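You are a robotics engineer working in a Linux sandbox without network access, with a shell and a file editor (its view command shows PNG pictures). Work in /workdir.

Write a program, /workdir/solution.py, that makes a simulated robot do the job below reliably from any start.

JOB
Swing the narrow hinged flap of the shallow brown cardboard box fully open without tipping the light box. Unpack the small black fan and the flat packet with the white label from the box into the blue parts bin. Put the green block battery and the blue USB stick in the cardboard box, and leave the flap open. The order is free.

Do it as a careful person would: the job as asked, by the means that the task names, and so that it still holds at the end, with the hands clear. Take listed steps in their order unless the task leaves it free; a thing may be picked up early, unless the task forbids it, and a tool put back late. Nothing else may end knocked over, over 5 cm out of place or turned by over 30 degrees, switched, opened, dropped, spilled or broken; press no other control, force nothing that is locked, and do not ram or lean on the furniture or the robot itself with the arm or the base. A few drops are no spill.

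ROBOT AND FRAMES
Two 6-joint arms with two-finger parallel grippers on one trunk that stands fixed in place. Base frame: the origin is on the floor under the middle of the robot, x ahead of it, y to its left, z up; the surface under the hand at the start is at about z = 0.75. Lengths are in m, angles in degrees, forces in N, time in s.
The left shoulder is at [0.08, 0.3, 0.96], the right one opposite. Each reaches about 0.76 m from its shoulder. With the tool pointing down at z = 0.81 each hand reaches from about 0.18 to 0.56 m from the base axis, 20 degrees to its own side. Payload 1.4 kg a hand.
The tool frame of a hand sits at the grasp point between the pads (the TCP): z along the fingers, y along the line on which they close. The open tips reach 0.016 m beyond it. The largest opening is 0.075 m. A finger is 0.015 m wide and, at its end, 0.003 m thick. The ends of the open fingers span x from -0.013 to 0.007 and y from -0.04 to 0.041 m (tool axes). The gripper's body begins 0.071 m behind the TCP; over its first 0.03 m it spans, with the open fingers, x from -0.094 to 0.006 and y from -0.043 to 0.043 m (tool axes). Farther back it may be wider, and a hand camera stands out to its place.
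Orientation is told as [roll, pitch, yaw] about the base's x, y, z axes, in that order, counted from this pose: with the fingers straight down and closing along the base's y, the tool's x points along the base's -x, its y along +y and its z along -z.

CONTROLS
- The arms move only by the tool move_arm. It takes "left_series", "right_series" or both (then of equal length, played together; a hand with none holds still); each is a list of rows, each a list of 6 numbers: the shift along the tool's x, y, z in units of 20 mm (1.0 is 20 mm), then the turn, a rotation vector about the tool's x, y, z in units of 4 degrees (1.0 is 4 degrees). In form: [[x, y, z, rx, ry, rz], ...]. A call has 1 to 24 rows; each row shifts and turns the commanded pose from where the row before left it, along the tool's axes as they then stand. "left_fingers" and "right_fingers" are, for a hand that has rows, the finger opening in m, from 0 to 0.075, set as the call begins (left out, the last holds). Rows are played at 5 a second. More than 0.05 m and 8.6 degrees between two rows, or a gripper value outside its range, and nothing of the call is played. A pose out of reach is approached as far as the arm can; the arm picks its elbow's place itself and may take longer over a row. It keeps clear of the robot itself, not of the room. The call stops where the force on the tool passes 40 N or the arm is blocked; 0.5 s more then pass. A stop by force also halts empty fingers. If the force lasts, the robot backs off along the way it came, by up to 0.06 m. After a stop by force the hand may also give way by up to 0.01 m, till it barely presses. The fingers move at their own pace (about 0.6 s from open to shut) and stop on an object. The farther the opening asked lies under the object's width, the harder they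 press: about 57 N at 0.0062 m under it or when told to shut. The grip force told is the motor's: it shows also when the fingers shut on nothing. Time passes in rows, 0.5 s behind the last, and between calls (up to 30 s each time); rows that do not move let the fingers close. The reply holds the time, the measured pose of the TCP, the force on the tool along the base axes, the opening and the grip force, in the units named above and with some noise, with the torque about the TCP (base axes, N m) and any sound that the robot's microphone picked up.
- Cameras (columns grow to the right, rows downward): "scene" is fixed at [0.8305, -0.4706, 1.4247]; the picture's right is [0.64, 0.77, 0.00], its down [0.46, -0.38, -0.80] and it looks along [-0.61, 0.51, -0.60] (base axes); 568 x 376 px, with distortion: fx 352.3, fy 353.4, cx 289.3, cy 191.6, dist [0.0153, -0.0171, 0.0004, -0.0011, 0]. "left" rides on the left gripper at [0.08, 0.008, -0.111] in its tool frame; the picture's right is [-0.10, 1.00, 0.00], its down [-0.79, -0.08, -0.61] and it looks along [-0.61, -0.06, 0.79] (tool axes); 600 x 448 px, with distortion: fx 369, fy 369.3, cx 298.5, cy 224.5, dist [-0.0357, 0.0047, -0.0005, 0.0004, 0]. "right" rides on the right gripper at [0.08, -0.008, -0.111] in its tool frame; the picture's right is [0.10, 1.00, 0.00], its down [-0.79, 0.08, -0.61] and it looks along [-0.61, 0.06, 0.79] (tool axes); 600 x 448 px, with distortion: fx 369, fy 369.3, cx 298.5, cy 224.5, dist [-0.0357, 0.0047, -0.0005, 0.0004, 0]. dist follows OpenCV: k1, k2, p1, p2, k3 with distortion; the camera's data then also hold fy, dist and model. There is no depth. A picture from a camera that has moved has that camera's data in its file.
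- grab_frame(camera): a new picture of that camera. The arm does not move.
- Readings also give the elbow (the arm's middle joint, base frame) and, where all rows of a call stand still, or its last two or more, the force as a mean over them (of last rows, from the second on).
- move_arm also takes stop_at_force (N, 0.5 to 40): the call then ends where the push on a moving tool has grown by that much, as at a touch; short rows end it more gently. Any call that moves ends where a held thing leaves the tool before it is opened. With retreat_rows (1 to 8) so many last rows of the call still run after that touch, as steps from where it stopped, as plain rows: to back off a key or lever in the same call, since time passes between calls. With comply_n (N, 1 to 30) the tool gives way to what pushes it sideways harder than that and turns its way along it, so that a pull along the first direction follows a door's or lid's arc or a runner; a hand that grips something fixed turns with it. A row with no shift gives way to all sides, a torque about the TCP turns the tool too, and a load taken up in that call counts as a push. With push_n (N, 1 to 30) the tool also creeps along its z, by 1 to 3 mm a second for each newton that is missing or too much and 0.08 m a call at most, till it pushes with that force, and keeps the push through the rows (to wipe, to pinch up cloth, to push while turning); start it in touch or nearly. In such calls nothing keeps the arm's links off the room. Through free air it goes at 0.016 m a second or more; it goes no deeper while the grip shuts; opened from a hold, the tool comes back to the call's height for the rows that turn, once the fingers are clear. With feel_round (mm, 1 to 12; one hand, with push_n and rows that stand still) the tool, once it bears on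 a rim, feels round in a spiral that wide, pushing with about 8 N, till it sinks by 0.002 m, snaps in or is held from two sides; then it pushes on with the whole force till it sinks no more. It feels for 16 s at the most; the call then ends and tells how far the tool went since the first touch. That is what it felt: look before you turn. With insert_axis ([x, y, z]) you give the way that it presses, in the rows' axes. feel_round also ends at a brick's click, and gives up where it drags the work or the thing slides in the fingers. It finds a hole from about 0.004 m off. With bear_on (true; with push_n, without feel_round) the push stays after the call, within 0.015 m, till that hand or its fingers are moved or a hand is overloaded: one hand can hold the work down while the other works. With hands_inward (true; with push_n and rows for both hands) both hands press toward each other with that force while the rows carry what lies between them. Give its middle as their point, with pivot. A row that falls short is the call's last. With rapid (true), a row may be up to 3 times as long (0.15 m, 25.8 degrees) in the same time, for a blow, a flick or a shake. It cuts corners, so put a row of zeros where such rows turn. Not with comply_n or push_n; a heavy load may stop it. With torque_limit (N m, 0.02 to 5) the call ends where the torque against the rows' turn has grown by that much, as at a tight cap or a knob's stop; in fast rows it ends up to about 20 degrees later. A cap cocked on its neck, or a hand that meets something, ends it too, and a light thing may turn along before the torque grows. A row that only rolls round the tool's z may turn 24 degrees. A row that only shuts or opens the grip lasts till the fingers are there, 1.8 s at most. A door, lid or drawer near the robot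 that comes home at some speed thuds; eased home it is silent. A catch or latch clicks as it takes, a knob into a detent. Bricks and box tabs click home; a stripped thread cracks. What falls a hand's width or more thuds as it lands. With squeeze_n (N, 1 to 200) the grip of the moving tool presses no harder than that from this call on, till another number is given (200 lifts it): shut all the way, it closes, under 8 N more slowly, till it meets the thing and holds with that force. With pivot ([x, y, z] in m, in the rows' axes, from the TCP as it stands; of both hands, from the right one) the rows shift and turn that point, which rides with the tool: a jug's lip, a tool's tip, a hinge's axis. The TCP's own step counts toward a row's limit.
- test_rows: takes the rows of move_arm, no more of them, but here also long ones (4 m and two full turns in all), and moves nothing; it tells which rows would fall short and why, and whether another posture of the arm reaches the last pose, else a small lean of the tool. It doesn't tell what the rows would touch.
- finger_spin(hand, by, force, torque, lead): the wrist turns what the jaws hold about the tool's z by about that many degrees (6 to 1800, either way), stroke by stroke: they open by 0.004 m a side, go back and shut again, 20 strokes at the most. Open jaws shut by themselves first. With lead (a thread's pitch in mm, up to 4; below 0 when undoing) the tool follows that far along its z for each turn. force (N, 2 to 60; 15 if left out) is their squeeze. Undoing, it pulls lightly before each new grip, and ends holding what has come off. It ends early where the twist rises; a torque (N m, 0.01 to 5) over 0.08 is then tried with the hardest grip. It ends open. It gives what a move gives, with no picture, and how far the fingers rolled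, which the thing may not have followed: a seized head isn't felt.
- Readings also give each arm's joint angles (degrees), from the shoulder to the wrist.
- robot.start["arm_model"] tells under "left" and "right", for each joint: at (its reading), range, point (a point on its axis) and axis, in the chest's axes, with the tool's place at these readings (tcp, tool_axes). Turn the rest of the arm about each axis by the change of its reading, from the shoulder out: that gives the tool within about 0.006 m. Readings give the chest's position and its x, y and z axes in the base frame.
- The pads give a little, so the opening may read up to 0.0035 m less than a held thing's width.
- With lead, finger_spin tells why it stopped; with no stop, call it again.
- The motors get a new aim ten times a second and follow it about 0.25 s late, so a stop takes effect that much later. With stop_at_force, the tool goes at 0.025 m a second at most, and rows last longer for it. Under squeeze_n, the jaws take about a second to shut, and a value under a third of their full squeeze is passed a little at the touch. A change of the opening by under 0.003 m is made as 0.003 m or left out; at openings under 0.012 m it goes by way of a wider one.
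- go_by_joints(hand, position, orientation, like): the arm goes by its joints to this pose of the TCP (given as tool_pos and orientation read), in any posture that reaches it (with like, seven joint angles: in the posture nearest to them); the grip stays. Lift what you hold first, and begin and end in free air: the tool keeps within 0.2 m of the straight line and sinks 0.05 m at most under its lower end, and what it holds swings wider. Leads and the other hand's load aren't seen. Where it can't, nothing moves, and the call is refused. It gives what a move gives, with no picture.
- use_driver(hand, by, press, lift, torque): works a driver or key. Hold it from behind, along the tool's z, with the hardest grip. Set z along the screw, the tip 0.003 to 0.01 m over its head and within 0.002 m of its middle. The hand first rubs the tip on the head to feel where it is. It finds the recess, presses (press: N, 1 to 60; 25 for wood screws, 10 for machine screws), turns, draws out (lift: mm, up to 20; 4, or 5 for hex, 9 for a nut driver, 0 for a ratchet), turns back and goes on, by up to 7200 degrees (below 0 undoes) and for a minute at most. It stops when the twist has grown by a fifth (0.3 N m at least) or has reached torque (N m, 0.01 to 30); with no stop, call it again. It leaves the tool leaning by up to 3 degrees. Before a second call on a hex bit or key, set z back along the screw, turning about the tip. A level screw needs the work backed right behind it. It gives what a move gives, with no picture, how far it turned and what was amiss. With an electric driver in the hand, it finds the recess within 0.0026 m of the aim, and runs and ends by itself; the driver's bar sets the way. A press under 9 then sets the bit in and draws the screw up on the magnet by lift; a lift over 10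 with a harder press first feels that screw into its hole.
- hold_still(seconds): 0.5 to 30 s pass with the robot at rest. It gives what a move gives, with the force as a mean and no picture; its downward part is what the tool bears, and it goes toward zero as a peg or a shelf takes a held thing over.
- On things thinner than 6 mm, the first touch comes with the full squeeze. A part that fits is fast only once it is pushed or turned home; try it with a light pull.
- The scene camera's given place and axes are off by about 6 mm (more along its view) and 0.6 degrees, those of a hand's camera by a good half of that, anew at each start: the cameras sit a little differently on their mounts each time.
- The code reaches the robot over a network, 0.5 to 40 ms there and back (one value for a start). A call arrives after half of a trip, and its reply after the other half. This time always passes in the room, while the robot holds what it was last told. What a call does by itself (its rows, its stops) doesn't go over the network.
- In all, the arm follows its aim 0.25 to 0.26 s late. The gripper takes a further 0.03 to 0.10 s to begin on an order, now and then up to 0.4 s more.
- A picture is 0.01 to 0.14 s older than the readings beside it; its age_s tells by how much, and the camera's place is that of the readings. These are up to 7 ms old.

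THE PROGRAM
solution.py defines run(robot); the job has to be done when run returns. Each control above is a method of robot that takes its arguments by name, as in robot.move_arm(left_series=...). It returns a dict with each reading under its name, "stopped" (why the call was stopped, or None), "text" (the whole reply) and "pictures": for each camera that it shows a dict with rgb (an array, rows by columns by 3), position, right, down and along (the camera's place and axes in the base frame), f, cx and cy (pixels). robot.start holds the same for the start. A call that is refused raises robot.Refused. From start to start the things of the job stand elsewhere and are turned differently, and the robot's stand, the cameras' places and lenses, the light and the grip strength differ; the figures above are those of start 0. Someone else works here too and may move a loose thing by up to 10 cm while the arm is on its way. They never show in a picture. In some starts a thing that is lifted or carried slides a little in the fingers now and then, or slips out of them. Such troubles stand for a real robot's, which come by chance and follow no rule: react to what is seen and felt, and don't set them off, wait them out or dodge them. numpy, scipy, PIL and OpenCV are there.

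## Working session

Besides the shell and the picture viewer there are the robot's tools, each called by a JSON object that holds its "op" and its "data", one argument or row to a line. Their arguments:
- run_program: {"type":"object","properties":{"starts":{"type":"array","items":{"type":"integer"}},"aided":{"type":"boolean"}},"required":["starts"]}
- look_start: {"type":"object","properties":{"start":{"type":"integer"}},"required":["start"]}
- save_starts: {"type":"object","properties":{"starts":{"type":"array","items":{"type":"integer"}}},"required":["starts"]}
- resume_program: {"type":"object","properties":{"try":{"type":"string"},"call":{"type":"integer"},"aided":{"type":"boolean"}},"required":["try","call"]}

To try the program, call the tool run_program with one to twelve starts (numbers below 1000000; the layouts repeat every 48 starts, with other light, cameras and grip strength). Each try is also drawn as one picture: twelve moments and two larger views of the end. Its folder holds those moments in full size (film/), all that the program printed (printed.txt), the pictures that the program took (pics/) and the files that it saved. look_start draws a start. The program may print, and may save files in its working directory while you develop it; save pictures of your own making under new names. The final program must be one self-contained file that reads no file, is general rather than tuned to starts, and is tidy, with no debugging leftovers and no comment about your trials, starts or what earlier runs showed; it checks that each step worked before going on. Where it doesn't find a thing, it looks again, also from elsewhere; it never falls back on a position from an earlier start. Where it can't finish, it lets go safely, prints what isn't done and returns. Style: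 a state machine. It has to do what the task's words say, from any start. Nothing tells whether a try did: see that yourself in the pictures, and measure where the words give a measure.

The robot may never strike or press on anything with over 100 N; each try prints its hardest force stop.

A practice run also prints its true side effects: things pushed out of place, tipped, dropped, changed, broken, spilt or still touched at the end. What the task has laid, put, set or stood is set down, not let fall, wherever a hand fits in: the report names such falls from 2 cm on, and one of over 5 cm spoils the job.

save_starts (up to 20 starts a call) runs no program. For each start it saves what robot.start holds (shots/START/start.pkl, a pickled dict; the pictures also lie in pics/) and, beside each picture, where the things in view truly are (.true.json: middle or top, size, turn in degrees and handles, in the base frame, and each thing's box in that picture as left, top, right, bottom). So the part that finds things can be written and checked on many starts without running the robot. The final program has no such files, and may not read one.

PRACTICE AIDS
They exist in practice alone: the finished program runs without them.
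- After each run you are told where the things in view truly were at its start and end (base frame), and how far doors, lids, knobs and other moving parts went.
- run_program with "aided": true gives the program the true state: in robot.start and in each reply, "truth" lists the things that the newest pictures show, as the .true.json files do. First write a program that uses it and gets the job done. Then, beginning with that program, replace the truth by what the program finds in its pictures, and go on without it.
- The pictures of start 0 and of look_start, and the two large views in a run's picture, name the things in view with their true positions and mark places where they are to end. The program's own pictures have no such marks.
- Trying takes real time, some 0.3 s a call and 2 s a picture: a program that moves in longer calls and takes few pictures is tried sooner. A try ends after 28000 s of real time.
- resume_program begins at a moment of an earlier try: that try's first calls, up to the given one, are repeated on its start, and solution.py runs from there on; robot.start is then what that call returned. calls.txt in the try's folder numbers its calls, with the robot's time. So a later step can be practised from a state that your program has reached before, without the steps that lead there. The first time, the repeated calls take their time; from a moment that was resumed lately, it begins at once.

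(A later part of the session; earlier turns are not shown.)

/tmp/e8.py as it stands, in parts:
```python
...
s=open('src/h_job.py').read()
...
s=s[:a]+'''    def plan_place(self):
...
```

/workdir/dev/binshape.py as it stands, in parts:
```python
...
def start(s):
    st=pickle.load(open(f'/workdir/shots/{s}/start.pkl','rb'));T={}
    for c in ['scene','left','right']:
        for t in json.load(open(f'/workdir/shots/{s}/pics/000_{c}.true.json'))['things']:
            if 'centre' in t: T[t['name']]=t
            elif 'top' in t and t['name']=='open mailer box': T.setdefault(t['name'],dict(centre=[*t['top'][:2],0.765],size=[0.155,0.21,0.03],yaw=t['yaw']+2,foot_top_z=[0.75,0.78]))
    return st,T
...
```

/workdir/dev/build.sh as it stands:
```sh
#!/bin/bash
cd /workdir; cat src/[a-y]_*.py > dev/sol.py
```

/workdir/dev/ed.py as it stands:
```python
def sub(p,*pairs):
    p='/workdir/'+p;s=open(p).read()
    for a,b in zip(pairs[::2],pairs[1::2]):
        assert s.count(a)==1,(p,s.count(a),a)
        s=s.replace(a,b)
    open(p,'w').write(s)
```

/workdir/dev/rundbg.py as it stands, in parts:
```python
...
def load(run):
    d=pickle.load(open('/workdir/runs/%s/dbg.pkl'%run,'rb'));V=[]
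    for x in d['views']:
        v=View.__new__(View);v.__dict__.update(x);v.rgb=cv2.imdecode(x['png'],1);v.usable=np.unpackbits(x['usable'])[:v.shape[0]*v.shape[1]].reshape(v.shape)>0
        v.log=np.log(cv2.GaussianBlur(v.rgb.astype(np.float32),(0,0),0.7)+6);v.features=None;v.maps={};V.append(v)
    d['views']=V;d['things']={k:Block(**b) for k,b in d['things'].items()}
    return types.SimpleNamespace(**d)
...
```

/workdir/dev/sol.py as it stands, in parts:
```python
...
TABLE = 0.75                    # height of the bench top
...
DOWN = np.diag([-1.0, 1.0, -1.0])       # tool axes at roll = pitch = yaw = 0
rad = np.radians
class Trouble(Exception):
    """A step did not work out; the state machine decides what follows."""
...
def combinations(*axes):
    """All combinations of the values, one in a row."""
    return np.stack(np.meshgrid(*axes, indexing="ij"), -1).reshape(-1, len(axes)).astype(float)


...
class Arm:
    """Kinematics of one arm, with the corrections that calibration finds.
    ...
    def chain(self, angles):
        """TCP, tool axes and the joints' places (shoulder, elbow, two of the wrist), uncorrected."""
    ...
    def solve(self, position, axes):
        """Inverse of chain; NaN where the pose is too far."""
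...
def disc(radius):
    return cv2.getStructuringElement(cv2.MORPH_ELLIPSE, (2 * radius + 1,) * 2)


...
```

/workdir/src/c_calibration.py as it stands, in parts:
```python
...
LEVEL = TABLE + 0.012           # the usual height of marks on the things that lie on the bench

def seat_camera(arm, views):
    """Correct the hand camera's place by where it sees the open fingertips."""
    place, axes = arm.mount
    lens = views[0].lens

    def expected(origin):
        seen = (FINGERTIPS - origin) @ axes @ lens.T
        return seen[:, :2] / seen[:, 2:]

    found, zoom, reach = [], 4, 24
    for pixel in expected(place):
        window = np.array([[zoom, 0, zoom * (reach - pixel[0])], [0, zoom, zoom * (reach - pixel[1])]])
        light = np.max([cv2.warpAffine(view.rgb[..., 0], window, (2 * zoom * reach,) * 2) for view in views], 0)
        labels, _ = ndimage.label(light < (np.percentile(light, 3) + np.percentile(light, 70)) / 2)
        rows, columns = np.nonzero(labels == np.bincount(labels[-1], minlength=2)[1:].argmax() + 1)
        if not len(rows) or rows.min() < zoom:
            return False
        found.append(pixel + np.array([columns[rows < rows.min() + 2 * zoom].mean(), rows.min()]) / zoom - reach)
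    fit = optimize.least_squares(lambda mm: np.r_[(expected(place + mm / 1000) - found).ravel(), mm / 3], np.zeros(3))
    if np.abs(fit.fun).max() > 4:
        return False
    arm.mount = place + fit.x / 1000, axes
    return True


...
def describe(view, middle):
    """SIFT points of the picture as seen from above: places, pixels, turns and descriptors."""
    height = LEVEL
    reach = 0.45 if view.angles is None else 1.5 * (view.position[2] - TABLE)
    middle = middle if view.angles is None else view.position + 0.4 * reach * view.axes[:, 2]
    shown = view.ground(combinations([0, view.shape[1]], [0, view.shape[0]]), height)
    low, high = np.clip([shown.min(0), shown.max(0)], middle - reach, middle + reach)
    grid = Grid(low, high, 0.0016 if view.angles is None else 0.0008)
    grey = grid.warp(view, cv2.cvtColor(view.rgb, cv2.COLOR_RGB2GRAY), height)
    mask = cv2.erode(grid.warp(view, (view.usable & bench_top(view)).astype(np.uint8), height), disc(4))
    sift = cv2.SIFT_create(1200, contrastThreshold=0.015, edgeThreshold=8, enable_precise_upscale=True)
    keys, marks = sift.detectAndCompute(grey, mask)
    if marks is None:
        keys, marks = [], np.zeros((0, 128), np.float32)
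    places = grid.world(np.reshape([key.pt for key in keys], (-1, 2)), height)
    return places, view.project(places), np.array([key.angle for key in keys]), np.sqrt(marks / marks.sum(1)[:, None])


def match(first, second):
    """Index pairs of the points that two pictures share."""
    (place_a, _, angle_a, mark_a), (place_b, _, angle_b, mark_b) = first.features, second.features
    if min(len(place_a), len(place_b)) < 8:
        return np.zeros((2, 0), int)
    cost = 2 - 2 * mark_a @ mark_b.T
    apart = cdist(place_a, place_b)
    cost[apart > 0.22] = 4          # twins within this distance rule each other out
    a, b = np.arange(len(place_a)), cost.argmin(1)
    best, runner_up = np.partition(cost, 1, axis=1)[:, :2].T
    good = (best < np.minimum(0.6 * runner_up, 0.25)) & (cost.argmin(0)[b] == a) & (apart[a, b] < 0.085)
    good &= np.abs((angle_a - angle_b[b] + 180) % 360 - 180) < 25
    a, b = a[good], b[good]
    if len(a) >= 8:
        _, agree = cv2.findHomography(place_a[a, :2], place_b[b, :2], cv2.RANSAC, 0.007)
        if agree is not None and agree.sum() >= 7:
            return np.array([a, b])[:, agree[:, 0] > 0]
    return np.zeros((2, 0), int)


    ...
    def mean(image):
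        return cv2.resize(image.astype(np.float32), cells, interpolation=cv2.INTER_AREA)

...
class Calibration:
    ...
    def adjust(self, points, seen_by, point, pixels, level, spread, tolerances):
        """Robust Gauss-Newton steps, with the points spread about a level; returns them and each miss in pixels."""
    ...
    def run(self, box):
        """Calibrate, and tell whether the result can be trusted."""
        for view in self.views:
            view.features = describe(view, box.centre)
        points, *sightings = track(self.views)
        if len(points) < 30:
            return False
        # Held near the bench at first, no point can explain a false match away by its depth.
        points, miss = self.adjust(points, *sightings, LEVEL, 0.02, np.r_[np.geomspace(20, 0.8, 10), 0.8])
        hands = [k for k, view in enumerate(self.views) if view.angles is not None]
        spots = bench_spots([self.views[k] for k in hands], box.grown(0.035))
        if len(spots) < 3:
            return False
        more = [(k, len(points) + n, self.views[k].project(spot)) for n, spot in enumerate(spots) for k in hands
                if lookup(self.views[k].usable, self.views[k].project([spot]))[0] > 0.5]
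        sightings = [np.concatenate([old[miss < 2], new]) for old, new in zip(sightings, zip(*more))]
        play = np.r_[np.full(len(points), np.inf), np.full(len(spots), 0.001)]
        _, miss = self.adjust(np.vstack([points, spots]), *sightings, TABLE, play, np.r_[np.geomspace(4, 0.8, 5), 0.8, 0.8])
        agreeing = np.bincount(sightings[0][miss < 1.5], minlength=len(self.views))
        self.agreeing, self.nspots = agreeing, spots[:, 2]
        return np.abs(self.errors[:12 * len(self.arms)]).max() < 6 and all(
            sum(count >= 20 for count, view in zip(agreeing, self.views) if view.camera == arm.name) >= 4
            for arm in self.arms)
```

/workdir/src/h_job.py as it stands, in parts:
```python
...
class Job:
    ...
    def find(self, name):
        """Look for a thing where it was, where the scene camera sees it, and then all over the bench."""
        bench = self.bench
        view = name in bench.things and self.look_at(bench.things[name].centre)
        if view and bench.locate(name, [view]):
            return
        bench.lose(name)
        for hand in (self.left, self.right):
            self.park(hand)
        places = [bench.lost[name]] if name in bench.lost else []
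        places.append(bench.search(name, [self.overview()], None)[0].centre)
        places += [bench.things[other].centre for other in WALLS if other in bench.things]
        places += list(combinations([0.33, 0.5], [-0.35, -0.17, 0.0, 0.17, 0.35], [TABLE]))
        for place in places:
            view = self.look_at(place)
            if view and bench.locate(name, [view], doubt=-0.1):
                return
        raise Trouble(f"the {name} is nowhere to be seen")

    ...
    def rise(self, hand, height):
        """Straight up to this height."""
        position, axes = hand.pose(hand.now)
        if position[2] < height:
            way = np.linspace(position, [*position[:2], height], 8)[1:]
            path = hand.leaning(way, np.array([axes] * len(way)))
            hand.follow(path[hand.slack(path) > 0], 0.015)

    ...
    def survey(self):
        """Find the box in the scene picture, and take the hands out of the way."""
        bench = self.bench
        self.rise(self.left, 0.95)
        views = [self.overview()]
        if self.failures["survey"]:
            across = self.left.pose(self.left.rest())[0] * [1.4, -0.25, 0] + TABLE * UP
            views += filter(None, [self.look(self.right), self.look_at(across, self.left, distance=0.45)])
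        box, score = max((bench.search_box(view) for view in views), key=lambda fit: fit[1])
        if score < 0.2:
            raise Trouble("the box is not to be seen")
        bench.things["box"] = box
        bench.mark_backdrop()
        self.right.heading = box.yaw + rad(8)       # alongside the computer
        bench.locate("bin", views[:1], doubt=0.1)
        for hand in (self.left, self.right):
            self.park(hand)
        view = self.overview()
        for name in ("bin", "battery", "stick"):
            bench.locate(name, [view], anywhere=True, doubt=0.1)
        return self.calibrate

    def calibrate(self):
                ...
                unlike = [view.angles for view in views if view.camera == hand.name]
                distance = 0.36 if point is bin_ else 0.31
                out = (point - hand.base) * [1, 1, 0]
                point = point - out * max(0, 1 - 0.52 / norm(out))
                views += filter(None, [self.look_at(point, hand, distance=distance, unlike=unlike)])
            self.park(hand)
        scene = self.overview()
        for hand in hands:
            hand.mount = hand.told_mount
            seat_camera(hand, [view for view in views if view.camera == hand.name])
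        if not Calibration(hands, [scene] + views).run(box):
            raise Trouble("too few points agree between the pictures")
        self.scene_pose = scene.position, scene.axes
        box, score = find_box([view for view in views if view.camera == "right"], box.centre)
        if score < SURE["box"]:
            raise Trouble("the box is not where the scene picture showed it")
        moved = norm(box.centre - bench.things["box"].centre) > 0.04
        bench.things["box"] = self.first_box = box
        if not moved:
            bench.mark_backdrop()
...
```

```bash
cd /workdir && export OMP_NUM_THREADS=1 && pgrep -fa calrep; cat > /tmp/t5.py <<'E'
import sys;sys.path.insert(0,'/workdir/dev')
from recal import *
D={v:pickle.load(open('/tmp/cal_%s.pkl'%v,'rb')) for v in('O','N','T','TM')}
runs=list(D['O']);pairs=[(a,b) for a,b in itertools.combinations(runs,2) if a[4:]==b[4:]]
tot={v:[] for v in D}
for a,b in pairs:
    d=load(a);o=a[4:].ljust(9)
    for name in('right','left'):
        h=Arm(name,d.start['arm_model'][name],np.array(d.start['chest position']))
        A=[h.solve(np.array(r[name+'_tool_pos']),Rotation.from_euler('xyz',r[name+'_orientation'],degrees=True).as_matrix()@DOWN) for kw,r in d.moves if name+'_series' in kw and r[name+'_tool_pos'][2]<0.81]
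        if not A: continue
        A=np.array(A);o+=' | '+name[0]
        for v in D:
            P=[h.chain(A+D[v][r]['h'][name][0])[0]+D[v][r]['h'][name][1] for r in(a,b)];dz=np.abs(P[0]-P[1])[:,2].max()*1000;tot[v].append(dz);o+=' %s %.1f'%(v,dz)
    print(o)
for v in D: print(v,'rms dz %.2f max %.1f'%(np.sqrt(np.mean(np.square(tot[v]))),max(tot[v])),'ok',sum(x['ok'] for x in D[v].values()),len(D[v]),'scene',[int(x['ag'][0]) for x in D[v].values() if x['ag'] is not None])
E
python /tmp/t5.py
```

```text
start38   | r O 0.6 N 0.6 T 0.4 TM 0.5 | l O 2.0 N 1.7 T 1.2 TM 1.2
start22   | r O 1.1 N 1.7 T 1.5 TM 1.3 | l O 1.1 N 1.0 T 1.2 TM 1.2
start24   | r O 0.2 N 0.3 T 0.1 TM 0.3 | l O 0.3 N 0.3 T 0.2 TM 0.6
start26   | r O 0.5 N 0.5 T 0.5 TM 1.7 | l O 1.0 N 1.9 T 1.5 TM 3.7
start27   | r O 1.2 N 2.1 T 2.4 TM 1.8 | l O 2.6 N 1.2 T 0.9 TM 1.1
start32   | r O 0.7 N 1.0 T 1.1 TM 0.7 | l O 0.4 N 0.8 T 1.0 TM 0.2
start3    | r O 0.4 N 0.3 T 0.9 TM 0.5 | l O 1.0 N 0.4 T 1.9 TM 1.3
start4    | r O 0.2 N 1.6 T 1.5 TM 1.0 | l O 0.3 N 1.4 T 1.2 TM 0.6
start6   
O rms dz 1.08 max 2.6 ok 22 22 scene []
N rms dz 1.21 max 2.1 ok 22 22 scene [72, 67, 50, 51, 85, 89, 70, 52, 8, 14, 81, 84, 23, 41, 36, 64, 73, 83, 80, 24, 15, 0]
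T rms dz 1.24 max 2.4 ok 22 22 scene [77, 72, 55, 68, 95, 103, 81, 58, 20, 19, 89, 93, 31, 55, 48, 77, 84, 95, 91, 33, 28, 13]
TM rms dz 1.37 max 3.7 ok 21 22 scene [79, 75, 59, 65, 92, 100, 79, 59, 21, 20, 88, 96, 32, 55, 50, 78, 84, 98, 89, 39, 29, 12]
```

```bash
cd /workdir && export OMP_NUM_THREADS=1 && python - <<'E'
import sys,re; sys.path.insert(0,'dev')
from ed import sub
sub('src/c_calibration.py','''    apart = cdist(place_a, place_b)
    cost[apart > 0.22] = 4          # twins within this distance rule each other out
''','''    cost[cdist(place_a, place_b) > 0.085] = 4
''',''' & (apart[a, b] < 0.085)''','',
'''    height = LEVEL
    reach''','''    reach''',
'''[0, view.shape[0]]), height)
    low, high''','''[0, view.shape[0]]), LEVEL)
    low, high''',
'''cv2.COLOR_RGB2GRAY), height)''','''cv2.COLOR_RGB2GRAY), LEVEL)''',
'''.astype(np.uint8), height), disc(4))''','''.astype(np.uint8), LEVEL), disc(4))''',
'''for key in keys], (-1, 2)), height)''','''for key in keys], (-1, 2)), LEVEL)''',
'''        play = np.r_[np.full(len(points), np.inf), np.full(len(spots), 0.001)]
        _, miss = self.adjust(np.vstack([points, spots]), *sightings, TABLE, play, np.r_[np.geomspace(4, 0.8, 5), 0.8, 0.8])
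''','''        spread = np.r_[np.full(len(points), np.inf), np.full(len(spots), 0.001)]
        _, miss = self.adjust(np.vstack([points, spots]), *sightings, TABLE, spread, [4, 2.7, 1.8, 1.2, 0.8, 0.8, 0.8])
''')
sub('src/h_job.py','''        bench = self.bench
        self.rise(self.left, 0.95)
''','''        bench, self.scene_pose = self.bench, None
        for hand in (self.left, self.right):
            hand.zero, hand.shift, hand.mount = np.zeros(6), np.zeros(3), hand.told_mount
        self.rise(self.left, 0.95)
''','''        self.right.heading = box.yaw + rad(8)       # alongside the computer
''','''        self.right.heading = np.clip(box.yaw + rad(8), rad(-60), rad(30))       # alongside the computer
''','''            hand.mount = hand.told_mount
            seat_camera''','''            seat_camera''','''raise Trouble("too few points agree between the pictures")''','''raise Trouble("the pictures do not agree")''')
E
dev/build.sh; R=$(ls runs | grep -E '^0(18|19|21|23|24)_'); echo $R | xargs -n 17 -P 2 python dev/calreg.py > /tmp/calreg.txt 2>&1; sort /tmp/calreg.txt | sed 's/np.int64//g; s/[()]//g' | cut -c1-125
```

```text
018_start14 ok  r dz -0.5.. 0.1 xy 1.2 l    -     box 0.54 e14 max1.1 [1, 8, 7] 2102 sp17 -4 10s
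018_start15 ok  r dz  0.1.. 0.2 xy 0.7 l dz -0.3..-0.3 xy 0.4 box 0.68 e12 max1.6 [1, 8, 7] 2047 sp31 -3 10s
018_start16 ok  r dz  0.9.. 1.2 xy 2.1 l dz -1.5..-0.5 xy 1.6 box 0.63 e14 max1.5 [1, 8, 5] 1431 sp33 -2 10s
018_start17 ok  r dz -0.2.. 0.2 xy 1.8 l dz -0.2.. 0.0 xy 2.0 box 0.63 e 8 max1.7 [0, 8, 6] 1752 sp27 -2 10s
018_start18 ok  r dz -0.3..-0.0 xy 0.5 l dz -0.2.. 0.1 xy 0.5 box 0.63 e 6 max1.2 [1, 8, 6] 1959 sp24 -2 12s
018_start8 ok  r dz -1.0..-0.4 xy 2.7 l    -     box 0.63 e 5 max1.6 [1, 7, 6] 1551 sp21 -4 12s
019_start10 ok  r dz  0.3.. 0.9 xy 1.8 l    -     box 0.56 e12 max1.7 [1, 8, 7] 1499 sp29 -4 10s
019_start20 ok  r dz -1.2..-1.0 xy 1.1 l dz -0.2.. 0.6 xy 2.4 box 0.62 e 4 max1.2 [1, 8, 7] 1697 sp32 -3 13s
019_start21 ok  r dz -1.9..-0.7 xy 0.7 l    -     box 0.61 e17 max1.8 [1, 7, 6] 1132 sp25 -2 10s
019_start23 ok  r dz -0.0.. 0.5 xy 0.9 l    -     box 0.65 e 9 max1.0 [1, 7, 7] 1216 sp24 -2 11s
019_start25 ok  r dz  0.5.. 1.0 xy 0.7 l dz  0.5.. 0.6 xy 0.3 box 0.68 e17 max1.7 [1, 8, 7] 1525 sp27 0 11s
019_start29 ok  r dz -3.6..-1.1 xy 1.5 l    -     box 0.53 e11 max1.1 [1, 7, 7] 1382 sp25 -3 10s
021_start22 ok  r dz -0.1.. 0.4 xy 0.4 l dz -0.3..-0.3 xy 0.4 box 0.67 e10 max1.3 [1, 8, 6] 1623 sp30 -2 8s
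021_start24 ok  r dz -0.2..-0.1 xy 1.0 l dz -0.4..-0.3 xy 0.9 box 0.67 e 4 max1.6 [1, 8, 7] 2481 sp28 -3 8s
021_start26 ok  r dz  0.0.. 0.3 xy 1.2 l    -     box 0.65 e15 max1.5 [1, 9, 7] 1645 sp27 -2 10s
021_start27 ok  r    -     l dz  2.0.. 2.1 xy 0.9 box 0.66 e 9 max2.9 [0, 7, 6] 1235 sp28 -3 9s
021_start32 ok  r dz -0.2..-0.0 xy 0.5 l dz -0.9..-0.8 xy 0.8 box 0.69 e 4 max2.2 [1, 7, 7] 1650 sp26 -2 10s
023_start38 ok  r dz -1.8..-1.1 xy 1.3 l dz -1.5..-0.4 xy 2.4 box 0.67 e11 max1.1 [1, 7, 7] 1627 sp33 -3 11s
023_start41 ok  r dz  0.0.. 0.2 xy 0.4 l dz -0.2.. 0.7 xy 1.2 box 0.66 e 7 max2.1 [1, 8, 7] 1516 sp25 -3 10s
023_start42 ok  r dz  0.4.. 0.6 xy 1.0 l dz -0.5..-0.3 xy 1.1 box 0.67 e 7 max1.4 [1, 8, 7] 1857 sp30 -5 10s
023_start44 ok  r dz  0.3.. 0.8 xy 1.3 l dz  0.6.. 1.4 xy 2.3 box 0.68 e14 max1.9 [1, 7, 7] 1698 sp33 -2 10s
023_start45 ok  r dz  0.4.. 0.7 xy 0.6 l dz  0.4.. 0.6 xy 1.3 box 0.67 e13 max1.8 [1, 8, 7] 2163 sp25 -4 13s
023_start59 ok  r dz  0.3.. 0.6 xy 1.3 l dz  0.4.. 0.8 xy 1.1 box 0.64 e12 max1.6 [1, 7, 7] 1396 sp25 -2 11s
023_start61 ok  r dz -0.7.. 0.3 xy 1.5 l    -     box 0.55 e65 max1.3 [0, 7, 7] 1147 sp27 -5 12s
023_start62 ok  r dz -0.7..-0.2 xy 1.5 l    -     box 0.55 e28 max1.1 [1, 8, 7] 2227 sp19 -4 10s
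024_start50 ok  r dz  1.2.. 1.4 xy 0.8 l dz  0.5.. 0.7 xy 0.8 box 0.65 e13 max1.4 [1, 8, 7] 1545 sp28 1 11s
024_start51 ok  r dz -1.7.. 1.2 xy 6.9 l dz -1.2..-1.1 xy 2.3 box 0.36 e10 max1.7 [1, 6, 5] 1333 sp22 -1 10s
024_start54 ok  r    -     l    -     box 0.60 e11 max2.0 [1, 8, 7] 1889 sp29 -3 10s
024_start58 ok  r dz  1.3.. 3.3 xy 3.1 l    -     box 0.56 e 6 max1.2 [1, 8, 7] 1656 sp29 -4 10s
024_start69 ok  r dz -0.6.. 0.7 xy 1.0 l    -     box 0.64 e17 max1.8 [1, 7, 6] 1043 sp27 -2 9s
024_start73 ok  r dz  1.0.. 1.4 xy 1.1 l dz -0.5..-0.3 xy 1.2 box 0.66 e16 max1.8 [1, 7, 5] 1237 sp27 -1 11s
024_start78 ok  r dz  0.5.. 1.4 xy 1.7 l dz -0.2.. 0.2 xy 0.7 box 0.60 e15 max1.8 [1, 8, 7] 1534 sp28 -1 7s
024_start95 ok  r dz  2.0.. 5.6 xy 1.8 l    -     box 0.60 e10 max1.7 [1, 8, 7] 1875 sp28 -5 9s
```

```bash
cd /workdir && ls && ls src && wc -l src/*.py && cat src/c_calibration.py
```

```text
__pycache__
dev
pics
runs
shots
solution.py
src
src_bak_1130
src_bak_1340
src_bak_1540
start0
v
a_geometry.py
b_view.py
c_calibration.py
d_finding.py
e_hands.py
f_bench.py
g_planning.py
h_job.py
  195 src/a_geometry.py
   96 src/b_view.py
  231 src/c_calibration.py
  230 src/d_finding.py
  157 src/e_hands.py
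  153 src/f_bench.py
  329 src/g_planning.py
  512 src/h_job.py
 1903 total
# ---------------------------------------------------------------- calibration
# The motors' readings miss the true joint angles by a constant amount. These amounts, the
# cameras' mounts and the scene camera's pose are found from points matched between pictures.

FINGERTIPS = np.array([[0.005, -0.039, TIP], [0.005, 0.039, TIP]])
LEVEL = TABLE + 0.012           # the usual height of marks on the things that lie on the bench


def seat_camera(arm, views):
    """Correct the hand camera's place by where it sees the open fingertips."""
    place, axes = arm.mount
    lens = views[0].lens

    def expected(origin):
        seen = (FINGERTIPS - origin) @ axes @ lens.T
        return seen[:, :2] / seen[:, 2:]

    found, zoom, reach = [], 4, 24
    for pixel in expected(place):
        window = np.array([[zoom, 0, zoom * (reach - pixel[0])], [0, zoom, zoom * (reach - pixel[1])]])
        light = np.max([cv2.warpAffine(view.rgb[..., 0], window, (2 * zoom * reach,) * 2) for view in views], 0)
        labels, _ = ndimage.label(light < (np.percentile(light, 3) + np.percentile(light, 70)) / 2)
        rows, columns = np.nonzero(labels == np.bincount(labels[-1], minlength=2)[1:].argmax() + 1)
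        if not len(rows) or rows.min() < zoom:
            return False
        found.append(pixel + np.array([columns[rows < rows.min() + 2 * zoom].mean(), rows.min()]) / zoom - reach)
    fit = optimize.least_squares(lambda mm: np.r_[(expected(place + mm / 1000) - found).ravel(), mm / 3], np.zeros(3))
    if np.abs(fit.fun).max() > 4:
        return False
    arm.mount = place + fit.x / 1000, axes
    return True


def bench_top(view):
    """The pixels that show the bench and what lies on it, and not the floor."""
    wood = cv2.morphologyEx(np.uint8(woody(view) & view.usable), cv2.MORPH_OPEN, disc(4))
    mask = np.zeros(view.shape, np.uint8)
    if wood.any():
        cv2.fillConvexPoly(mask, cv2.convexHull(cv2.findNonZero(wood)), 1)
    return mask > 0


def describe(view, middle):
    """SIFT points of the picture as seen from above: places, pixels, turns and descriptors."""
    reach = 0.45 if view.angles is None else 1.5 * (view.position[2] - TABLE)
    middle = middle if view.angles is None else view.position + 0.4 * reach * view.axes[:, 2]
    shown = view.ground(combinations([0, view.shape[1]], [0, view.shape[0]]), LEVEL)
    low, high = np.clip([shown.min(0), shown.max(0)], middle - reach, middle + reach)
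    grid = Grid(low, high, 0.0016 if view.angles is None else 0.0008)
    grey = grid.warp(view, cv2.cvtColor(view.rgb, cv2.COLOR_RGB2GRAY), LEVEL)
    mask = cv2.erode(grid.warp(view, (view.usable & bench_top(view)).astype(np.uint8), LEVEL), disc(4))
    sift = cv2.SIFT_create(1200, contrastThreshold=0.015, edgeThreshold=8, enable_precise_upscale=True)
    keys, marks = sift.detectAndCompute(grey, mask)
    if marks is None:
        keys, marks = [], np.zeros((0, 128), np.float32)
    places = grid.world(np.reshape([key.pt for key in keys], (-1, 2)), LEVEL)
    return places, view.project(places), np.array([key.angle for key in keys]), np.sqrt(marks / marks.sum(1)[:, None])


def match(first, second):
    """Index pairs of the points that two pictures share."""
    (place_a, _, angle_a, mark_a), (place_b, _, angle_b, mark_b) = first.features, second.features
    if min(len(place_a), len(place_b)) < 8:
        return np.zeros((2, 0), int)
    cost = 2 - 2 * mark_a @ mark_b.T
    cost[cdist(place_a, place_b) > 0.085] = 4
    a, b = np.arange(len(place_a)), cost.argmin(1)
    best, runner_up = np.partition(cost, 1, axis=1)[:, :2].T
    good = (best < np.minimum(0.6 * runner_up, 0.25)) & (cost.argmin(0)[b] == a)
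    good &= np.abs((angle_a - angle_b[b] + 180) % 360 - 180) < 25
    a, b = a[good], b[good]
    if len(a) >= 8:
        _, agree = cv2.findHomography(place_a[a, :2], place_b[b, :2], cv2.RANSAC, 0.007)
        if agree is not None and agree.sum() >= 7:
            return np.array([a, b])[:, agree[:, 0] > 0]
    return np.zeros((2, 0), int)


def track(views):
    """Points shared between the pictures: their places, and the view, point and pixel of each sighting."""
    starts = np.cumsum([0] + [len(view.features[0]) for view in views])
    links = np.hstack([match(views[i], views[j]) + starts[[i, j], None]
                       for i, j in itertools.combinations(range(len(views)), 2)])
    graph = sparse.coo_matrix((np.ones(links.shape[1]), links), shape=(starts[-1],) * 2)
    labels = connected_components(graph, directed=False)[1]
    used = np.unique(links)
    _, first, point = np.unique(labels[used], return_index=True, return_inverse=True)
    places, pixels = (np.vstack([view.features[k] for view in views])[used] for k in (0, 1))
    return places[first], np.searchsorted(starts, used, "right") - 1, point, pixels


def bench_spots(views, avoid):
    """Spots of the bench top, each at the height at which its grain agrees best between the pictures."""
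    places = np.array([view.position for view in views])
    grid = Grid(places.min(0) - 0.16, places.max(0) + 0.2, 0.0012)
    spots = grid.points(TABLE)
    grains, masks = [], []
    for view in views:
        grey = np.log(view.rgb.sum(2, dtype=np.float32) + 10)
        grains.append(np.clip(cv2.GaussianBlur(grey, (0, 0), 1.2) - cv2.GaussianBlur(grey, (0, 0), 4), -0.012, 0.012))
        bare = cv2.erode((woody(view) & view.usable).astype(np.uint8), disc(12))
        near = norm(spots - view.position) < 1.7 * (view.position[2] - TABLE)
        masks.append((grid.warp(view, bare, TABLE) > 0) & near & ~avoid.covers(spots))
    count = np.sum(masks, 0, dtype=np.float32)
    cells = tuple(n // 60 for n in grid.size)

    def mean(image):
        return cv2.resize(image.astype(np.float32), cells, interpolation=cv2.INTER_AREA)

    heights = TABLE + np.arange(-0.021, 0.0211, 0.0015)
    agreement = []
    for height in heights:
        seen = np.array([grid.warp(view, grain, height) * mask for view, grain, mask in zip(views, grains, masks)])
        own = (seen ** 2).sum(0)
        agreement.append(mean(seen.sum(0) ** 2 - own) / (mean((count - 1) * own) + 1e-9))
    agreement = np.array(agreement)
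    weight = mean(count * (count - 1))
    middle = mean(spots * (count * (count - 1))[..., None]) / (weight[..., None] + 1e-9)
    found = []
    for row, column in zip(*np.nonzero(weight > 1.0)):
        curve = agreement[:, row, column]
        k = curve.argmax()
        if 0 < k < len(curve) - 1 and curve[k] > np.median(curve) + 0.1:
            before, peak, after = curve[k - 1:k + 2]
            between = (after - before) / (2 * (2 * peak - before - after) + 1e-9)
            found.append([*middle[row, column, :2], heights[k] + 0.0015 * between])
    return np.reshape(found, (-1, 3))


class Calibration:
    """Bundle adjustment of the arms' and the scene camera's errors."""

    ARM_SPREAD = np.r_[rad([1.5, 1, 1, 2, 2, 5]), [0.002] * 3, rad([0.35] * 3)]     # joints, shoulder, mount
    VIEW_SPREAD = np.r_[[0.0007] * 3, rad([0.12] * 3)]                              # play in the joints
    SCENE_SPREAD = np.r_[[0.01] * 3, rad([1.0] * 3)]

    def __init__(self, arms, views):
        self.arms = [arm for arm in arms if any(view.camera == arm.name for view in views)]
        self.views = views
        self.mounts = [arm.mount for arm in self.arms]
        self.spread = np.concatenate([self.ARM_SPREAD] * len(self.arms) + [
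            self.SCENE_SPREAD if view.angles is None else self.VIEW_SPREAD for view in views])
        self.errors = np.zeros(len(self.spread))        # in units of the spread

    def poses(self, errors):
        """Give the arms these errors, and return the cameras' poses."""
        values = errors * self.spread
        positions, axes = (np.array([view.told[k] for view in self.views]) for k in (0, 1))
        middle = FINGERTIPS.mean(0)
        for k, (arm, (place, view_axes)) in enumerate(zip(self.arms, self.mounts)):
            arm.zero, arm.shift, tilt = np.split(values[12 * k:12 * k + 12], [6, 9])
            arm.mount = middle + turn(tilt) @ (place - middle), turn(tilt) @ view_axes
            own = [i for i, view in enumerate(self.views) if view.camera == arm.name]
            positions[own], axes[own] = arm.camera(np.array([self.views[i].angles for i in own]))
        play = values[12 * len(self.arms):].reshape(-1, 6)
        return positions + play[:, :3], turn(play[:, 3:]) @ axes

    def slopes(self):
        """How the poses change with the errors."""
        positions, axes = self.poses(self.errors)
        slopes = np.diag(self.spread)[12 * len(self.arms):]
        for k in range(12 * len(self.arms)):
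            moved, turned = self.poses(self.errors + 1e-3 * np.eye(len(self.errors))[k])
            slopes[:, k] = np.c_[moved - positions, rotvec(turned @ axes.transpose(0, 2, 1))].ravel() / 1e-3
        return slopes

    def adjust(self, points, seen_by, point, pixels, level, spread, tolerances):
        """Robust Gauss-Newton steps, with the points spread about a level; returns them and each miss in pixels."""
        lenses = np.array([view.lens for view in self.views])[seen_by]
        rows = np.arange(2 * len(point)).reshape(-1, 2, 1)

        def blocks(values, index, count):
            width = values.shape[2]
            at = np.broadcast_arrays(rows, (width * index)[:, None, None] + np.arange(width))
            return sparse.csr_matrix((values.ravel(), (at[0].ravel(), at[1].ravel())), (rows.size, width * count))

        for tolerance in tolerances:
            slopes = self.slopes()
            positions, axes = self.poses(self.errors)
            rays = points[point] - positions[seen_by]
            optics = lenses @ axes[seen_by].transpose(0, 2, 1)
            seen = apply(optics, rays)
            image = seen[:, :2] / seen[:, 2:]
            miss = norm(image - pixels)
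            weight = 1.2 / np.hypot(tolerance, miss)
            by_point = (optics[:, :2] - image[..., None] * optics[:, 2:]) * (weight / seen[:, 2])[:, None, None]
            by_pose = blocks(np.dstack([-by_point, np.cross(by_point, rays[:, None])]), seen_by, len(self.views))
            residual = ((image - pixels) * weight[:, None]).ravel()
            lift = points[:, 2] - level
            pull = 1 / (spread ** 2 + (lift / tolerance) ** 2)
            own = np.tile(np.eye(3) * 100.0, (len(points), 1, 1))
            own[:, 2, 2] += pull
            np.add.at(own, point, by_point.transpose(0, 2, 1) @ by_point)
            inverse = sparse.bsr_matrix((np.linalg.inv(own), np.arange(len(points)), np.arange(len(points) + 1)))
            by_point = blocks(by_point, point, len(points))
            coupling = by_pose.T @ by_point
            point_slope = by_point.T @ residual + np.outer(pull * lift, UP).ravel()
            normal = slopes.T @ (by_pose.T @ by_pose - coupling @ inverse @ coupling.T).toarray() @ slopes
            slope = slopes.T @ (by_pose.T @ residual - coupling @ (inverse @ point_slope)) + self.errors
            step = -np.linalg.solve(normal + np.eye(len(normal)), slope)
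            self.errors = self.errors + step
            points = points - (inverse @ (point_slope + coupling.T @ (slopes @ step))).reshape(-1, 3)
        for view, position, view_axes in zip(self.views, *self.poses(self.errors)):
            view.position, view.axes = position, view_axes
        return points, miss

    def run(self, box):
        """Calibrate, and tell whether the result can be trusted."""
        for view in self.views:
            view.features = describe(view, box.centre)
        points, *sightings = track(self.views)
        if len(points) < 30:
            return False
        # Held near the bench at first, no point can explain a false match away by its depth.
        points, miss = self.adjust(points, *sightings, LEVEL, 0.02, np.r_[np.geomspace(20, 0.8, 10), 0.8])
        hands = [k for k, view in enumerate(self.views) if view.angles is not None]
        spots = bench_spots([self.views[k] for k in hands], box.grown(0.035))
        if len(spots) < 3:
            return False
        more = [(k, len(points) + n, self.views[k].project(spot)) for n, spot in enumerate(spots) for k in hands
                if lookup(self.views[k].usable, self.views[k].project([spot]))[0] > 0.5]
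        sightings = [np.concatenate([old[miss < 2], new]) for old, new in zip(sightings, zip(*more))]
        spread = np.r_[np.full(len(points), np.inf), np.full(len(spots), 0.001)]
        _, miss = self.adjust(np.vstack([points, spots]), *sightings, TABLE, spread, [4, 2.7, 1.8, 1.2, 0.8, 0.8, 0.8])
        agreeing = np.bincount(sightings[0][miss < 1.5], minlength=len(self.views))
        self.agreeing, self.nspots = agreeing, spots[:, 2]
        return np.abs(self.errors[:12 * len(self.arms)]).max() < 6 and all(
            sum(count >= 20 for count, view in zip(agreeing, self.views) if view.camera == arm.name) >= 4
            for arm in self.arms)
```

```bash
cd /workdir && cat dev/mk.sh dev/build.sh dev/calreg.py dev/odd.py
```

```text
#!/bin/bash
cd /workdir; dev/build.sh
if [ "$1" = final ]; then cp dev/sol.py solution.py; else cat dev/sol.py dev/debug.py $1 > solution.py; fi
python -m py_compile solution.py && wc -l solution.py
#!/bin/bash
cd /workdir; cat src/[a-y]_*.py > dev/sol.py
import sys,glob;sys.path.insert(0,'/workdir/dev')
from recal import *
for run in sys.argv[1:]:
    try: d,hands,scene,views,box=setup(run)
    except Exception as e: print(run,'skip',repr(e)[:50]);continue
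    t=time.process_time();C=Calibration(hands,[scene]+views);ok=C.run(box);t=time.process_time()-t
    o=''
    for h in hands:
        A=[]
        for kw,r in d.moves:
            if h.name+'_series' in kw and r[h.name+'_tool_pos'][2]<0.80:
                A.append(h.solve(np.array(r[h.name+'_tool_pos']),Rotation.from_euler('xyz',r[h.name+'_orientation'],degrees=True).as_matrix()@DOWN))
        if not A: o+=' %s    -    '%h.name[0];continue
        A=np.array(A);new=h.pose(A)[0];old=h.chain(A+d.hands[h.name][0])[0]+d.hands[h.name][1];dz=(new-old)[:,2]*1000
        o+=' %s dz%5.1f..%4.1f xy%4.1f'%(h.name[0],dz.min(),dz.max(),norm((new-old)[:,:2]).max()*1000)
    b,sc=find_box([v for v in views if v.camera=='right'],box.centre)
    ag=getattr(C,'agreeing',np.zeros(len(C.views),int));good=[sum(c>=20 for c,v in zip(ag,C.views) if v.camera==n) for n in('scene','right','left')]
    print(run,'ok' if ok else 'BAD',o,'box %.2f e%2.0f'%(sc,norm((b.centre-box.centre)[:2])*1000),'max%.1f'%np.abs(C.errors[:24]).max(),good,ag.sum(),'sp%d %.0f'%(len(getattr(C,'nspots',[])),np.median(getattr(C,'nspots',[0.75]))*1000-750),'%.0fs'%t,flush=True)
import sys,re,glob
for n in sys.argv[1:]:
  for d in sorted(glob.glob('/workdir/runs/%s_start*'%n)):
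    st='';out=[]
    for i,l in enumerate(open(d+'/log.txt')):
        m=re.search(r'#\d+ ([A-Z_]{4,}) ?(.*)',l)
        if m:
            st=m.group(1)+' '+m.group(2)
            if m.group(1) in('TROUBLE','FIND','DRAG','LET_GO'): out.append('%d %s'%(i+1,st[:70]))
        m=re.search(r'play (\w) \d+ \[(.*?)\] miss \[(.*?)\] w(\S+) F \[(.*?)\]',l)
        if m:
            ms=[float(x) for x in m.group(3).split()];F=[float(x) for x in m.group(5).split()]
            if max(abs(ms[0]),abs(ms[1]))>7 or ms[2]>7 or max(map(abs,F))>17: out.append('%d %s: %s'%(i+1,st[:16],l[l.index('play'):].strip()[:75]))
        if '!!' in l and 'left the tool' not in l: out.append('%d %s: %s'%(i+1,st[:16],l[l.index('!!'):].strip()[:90]))
    print(d[-12:],*out,sep='\n    ')
```

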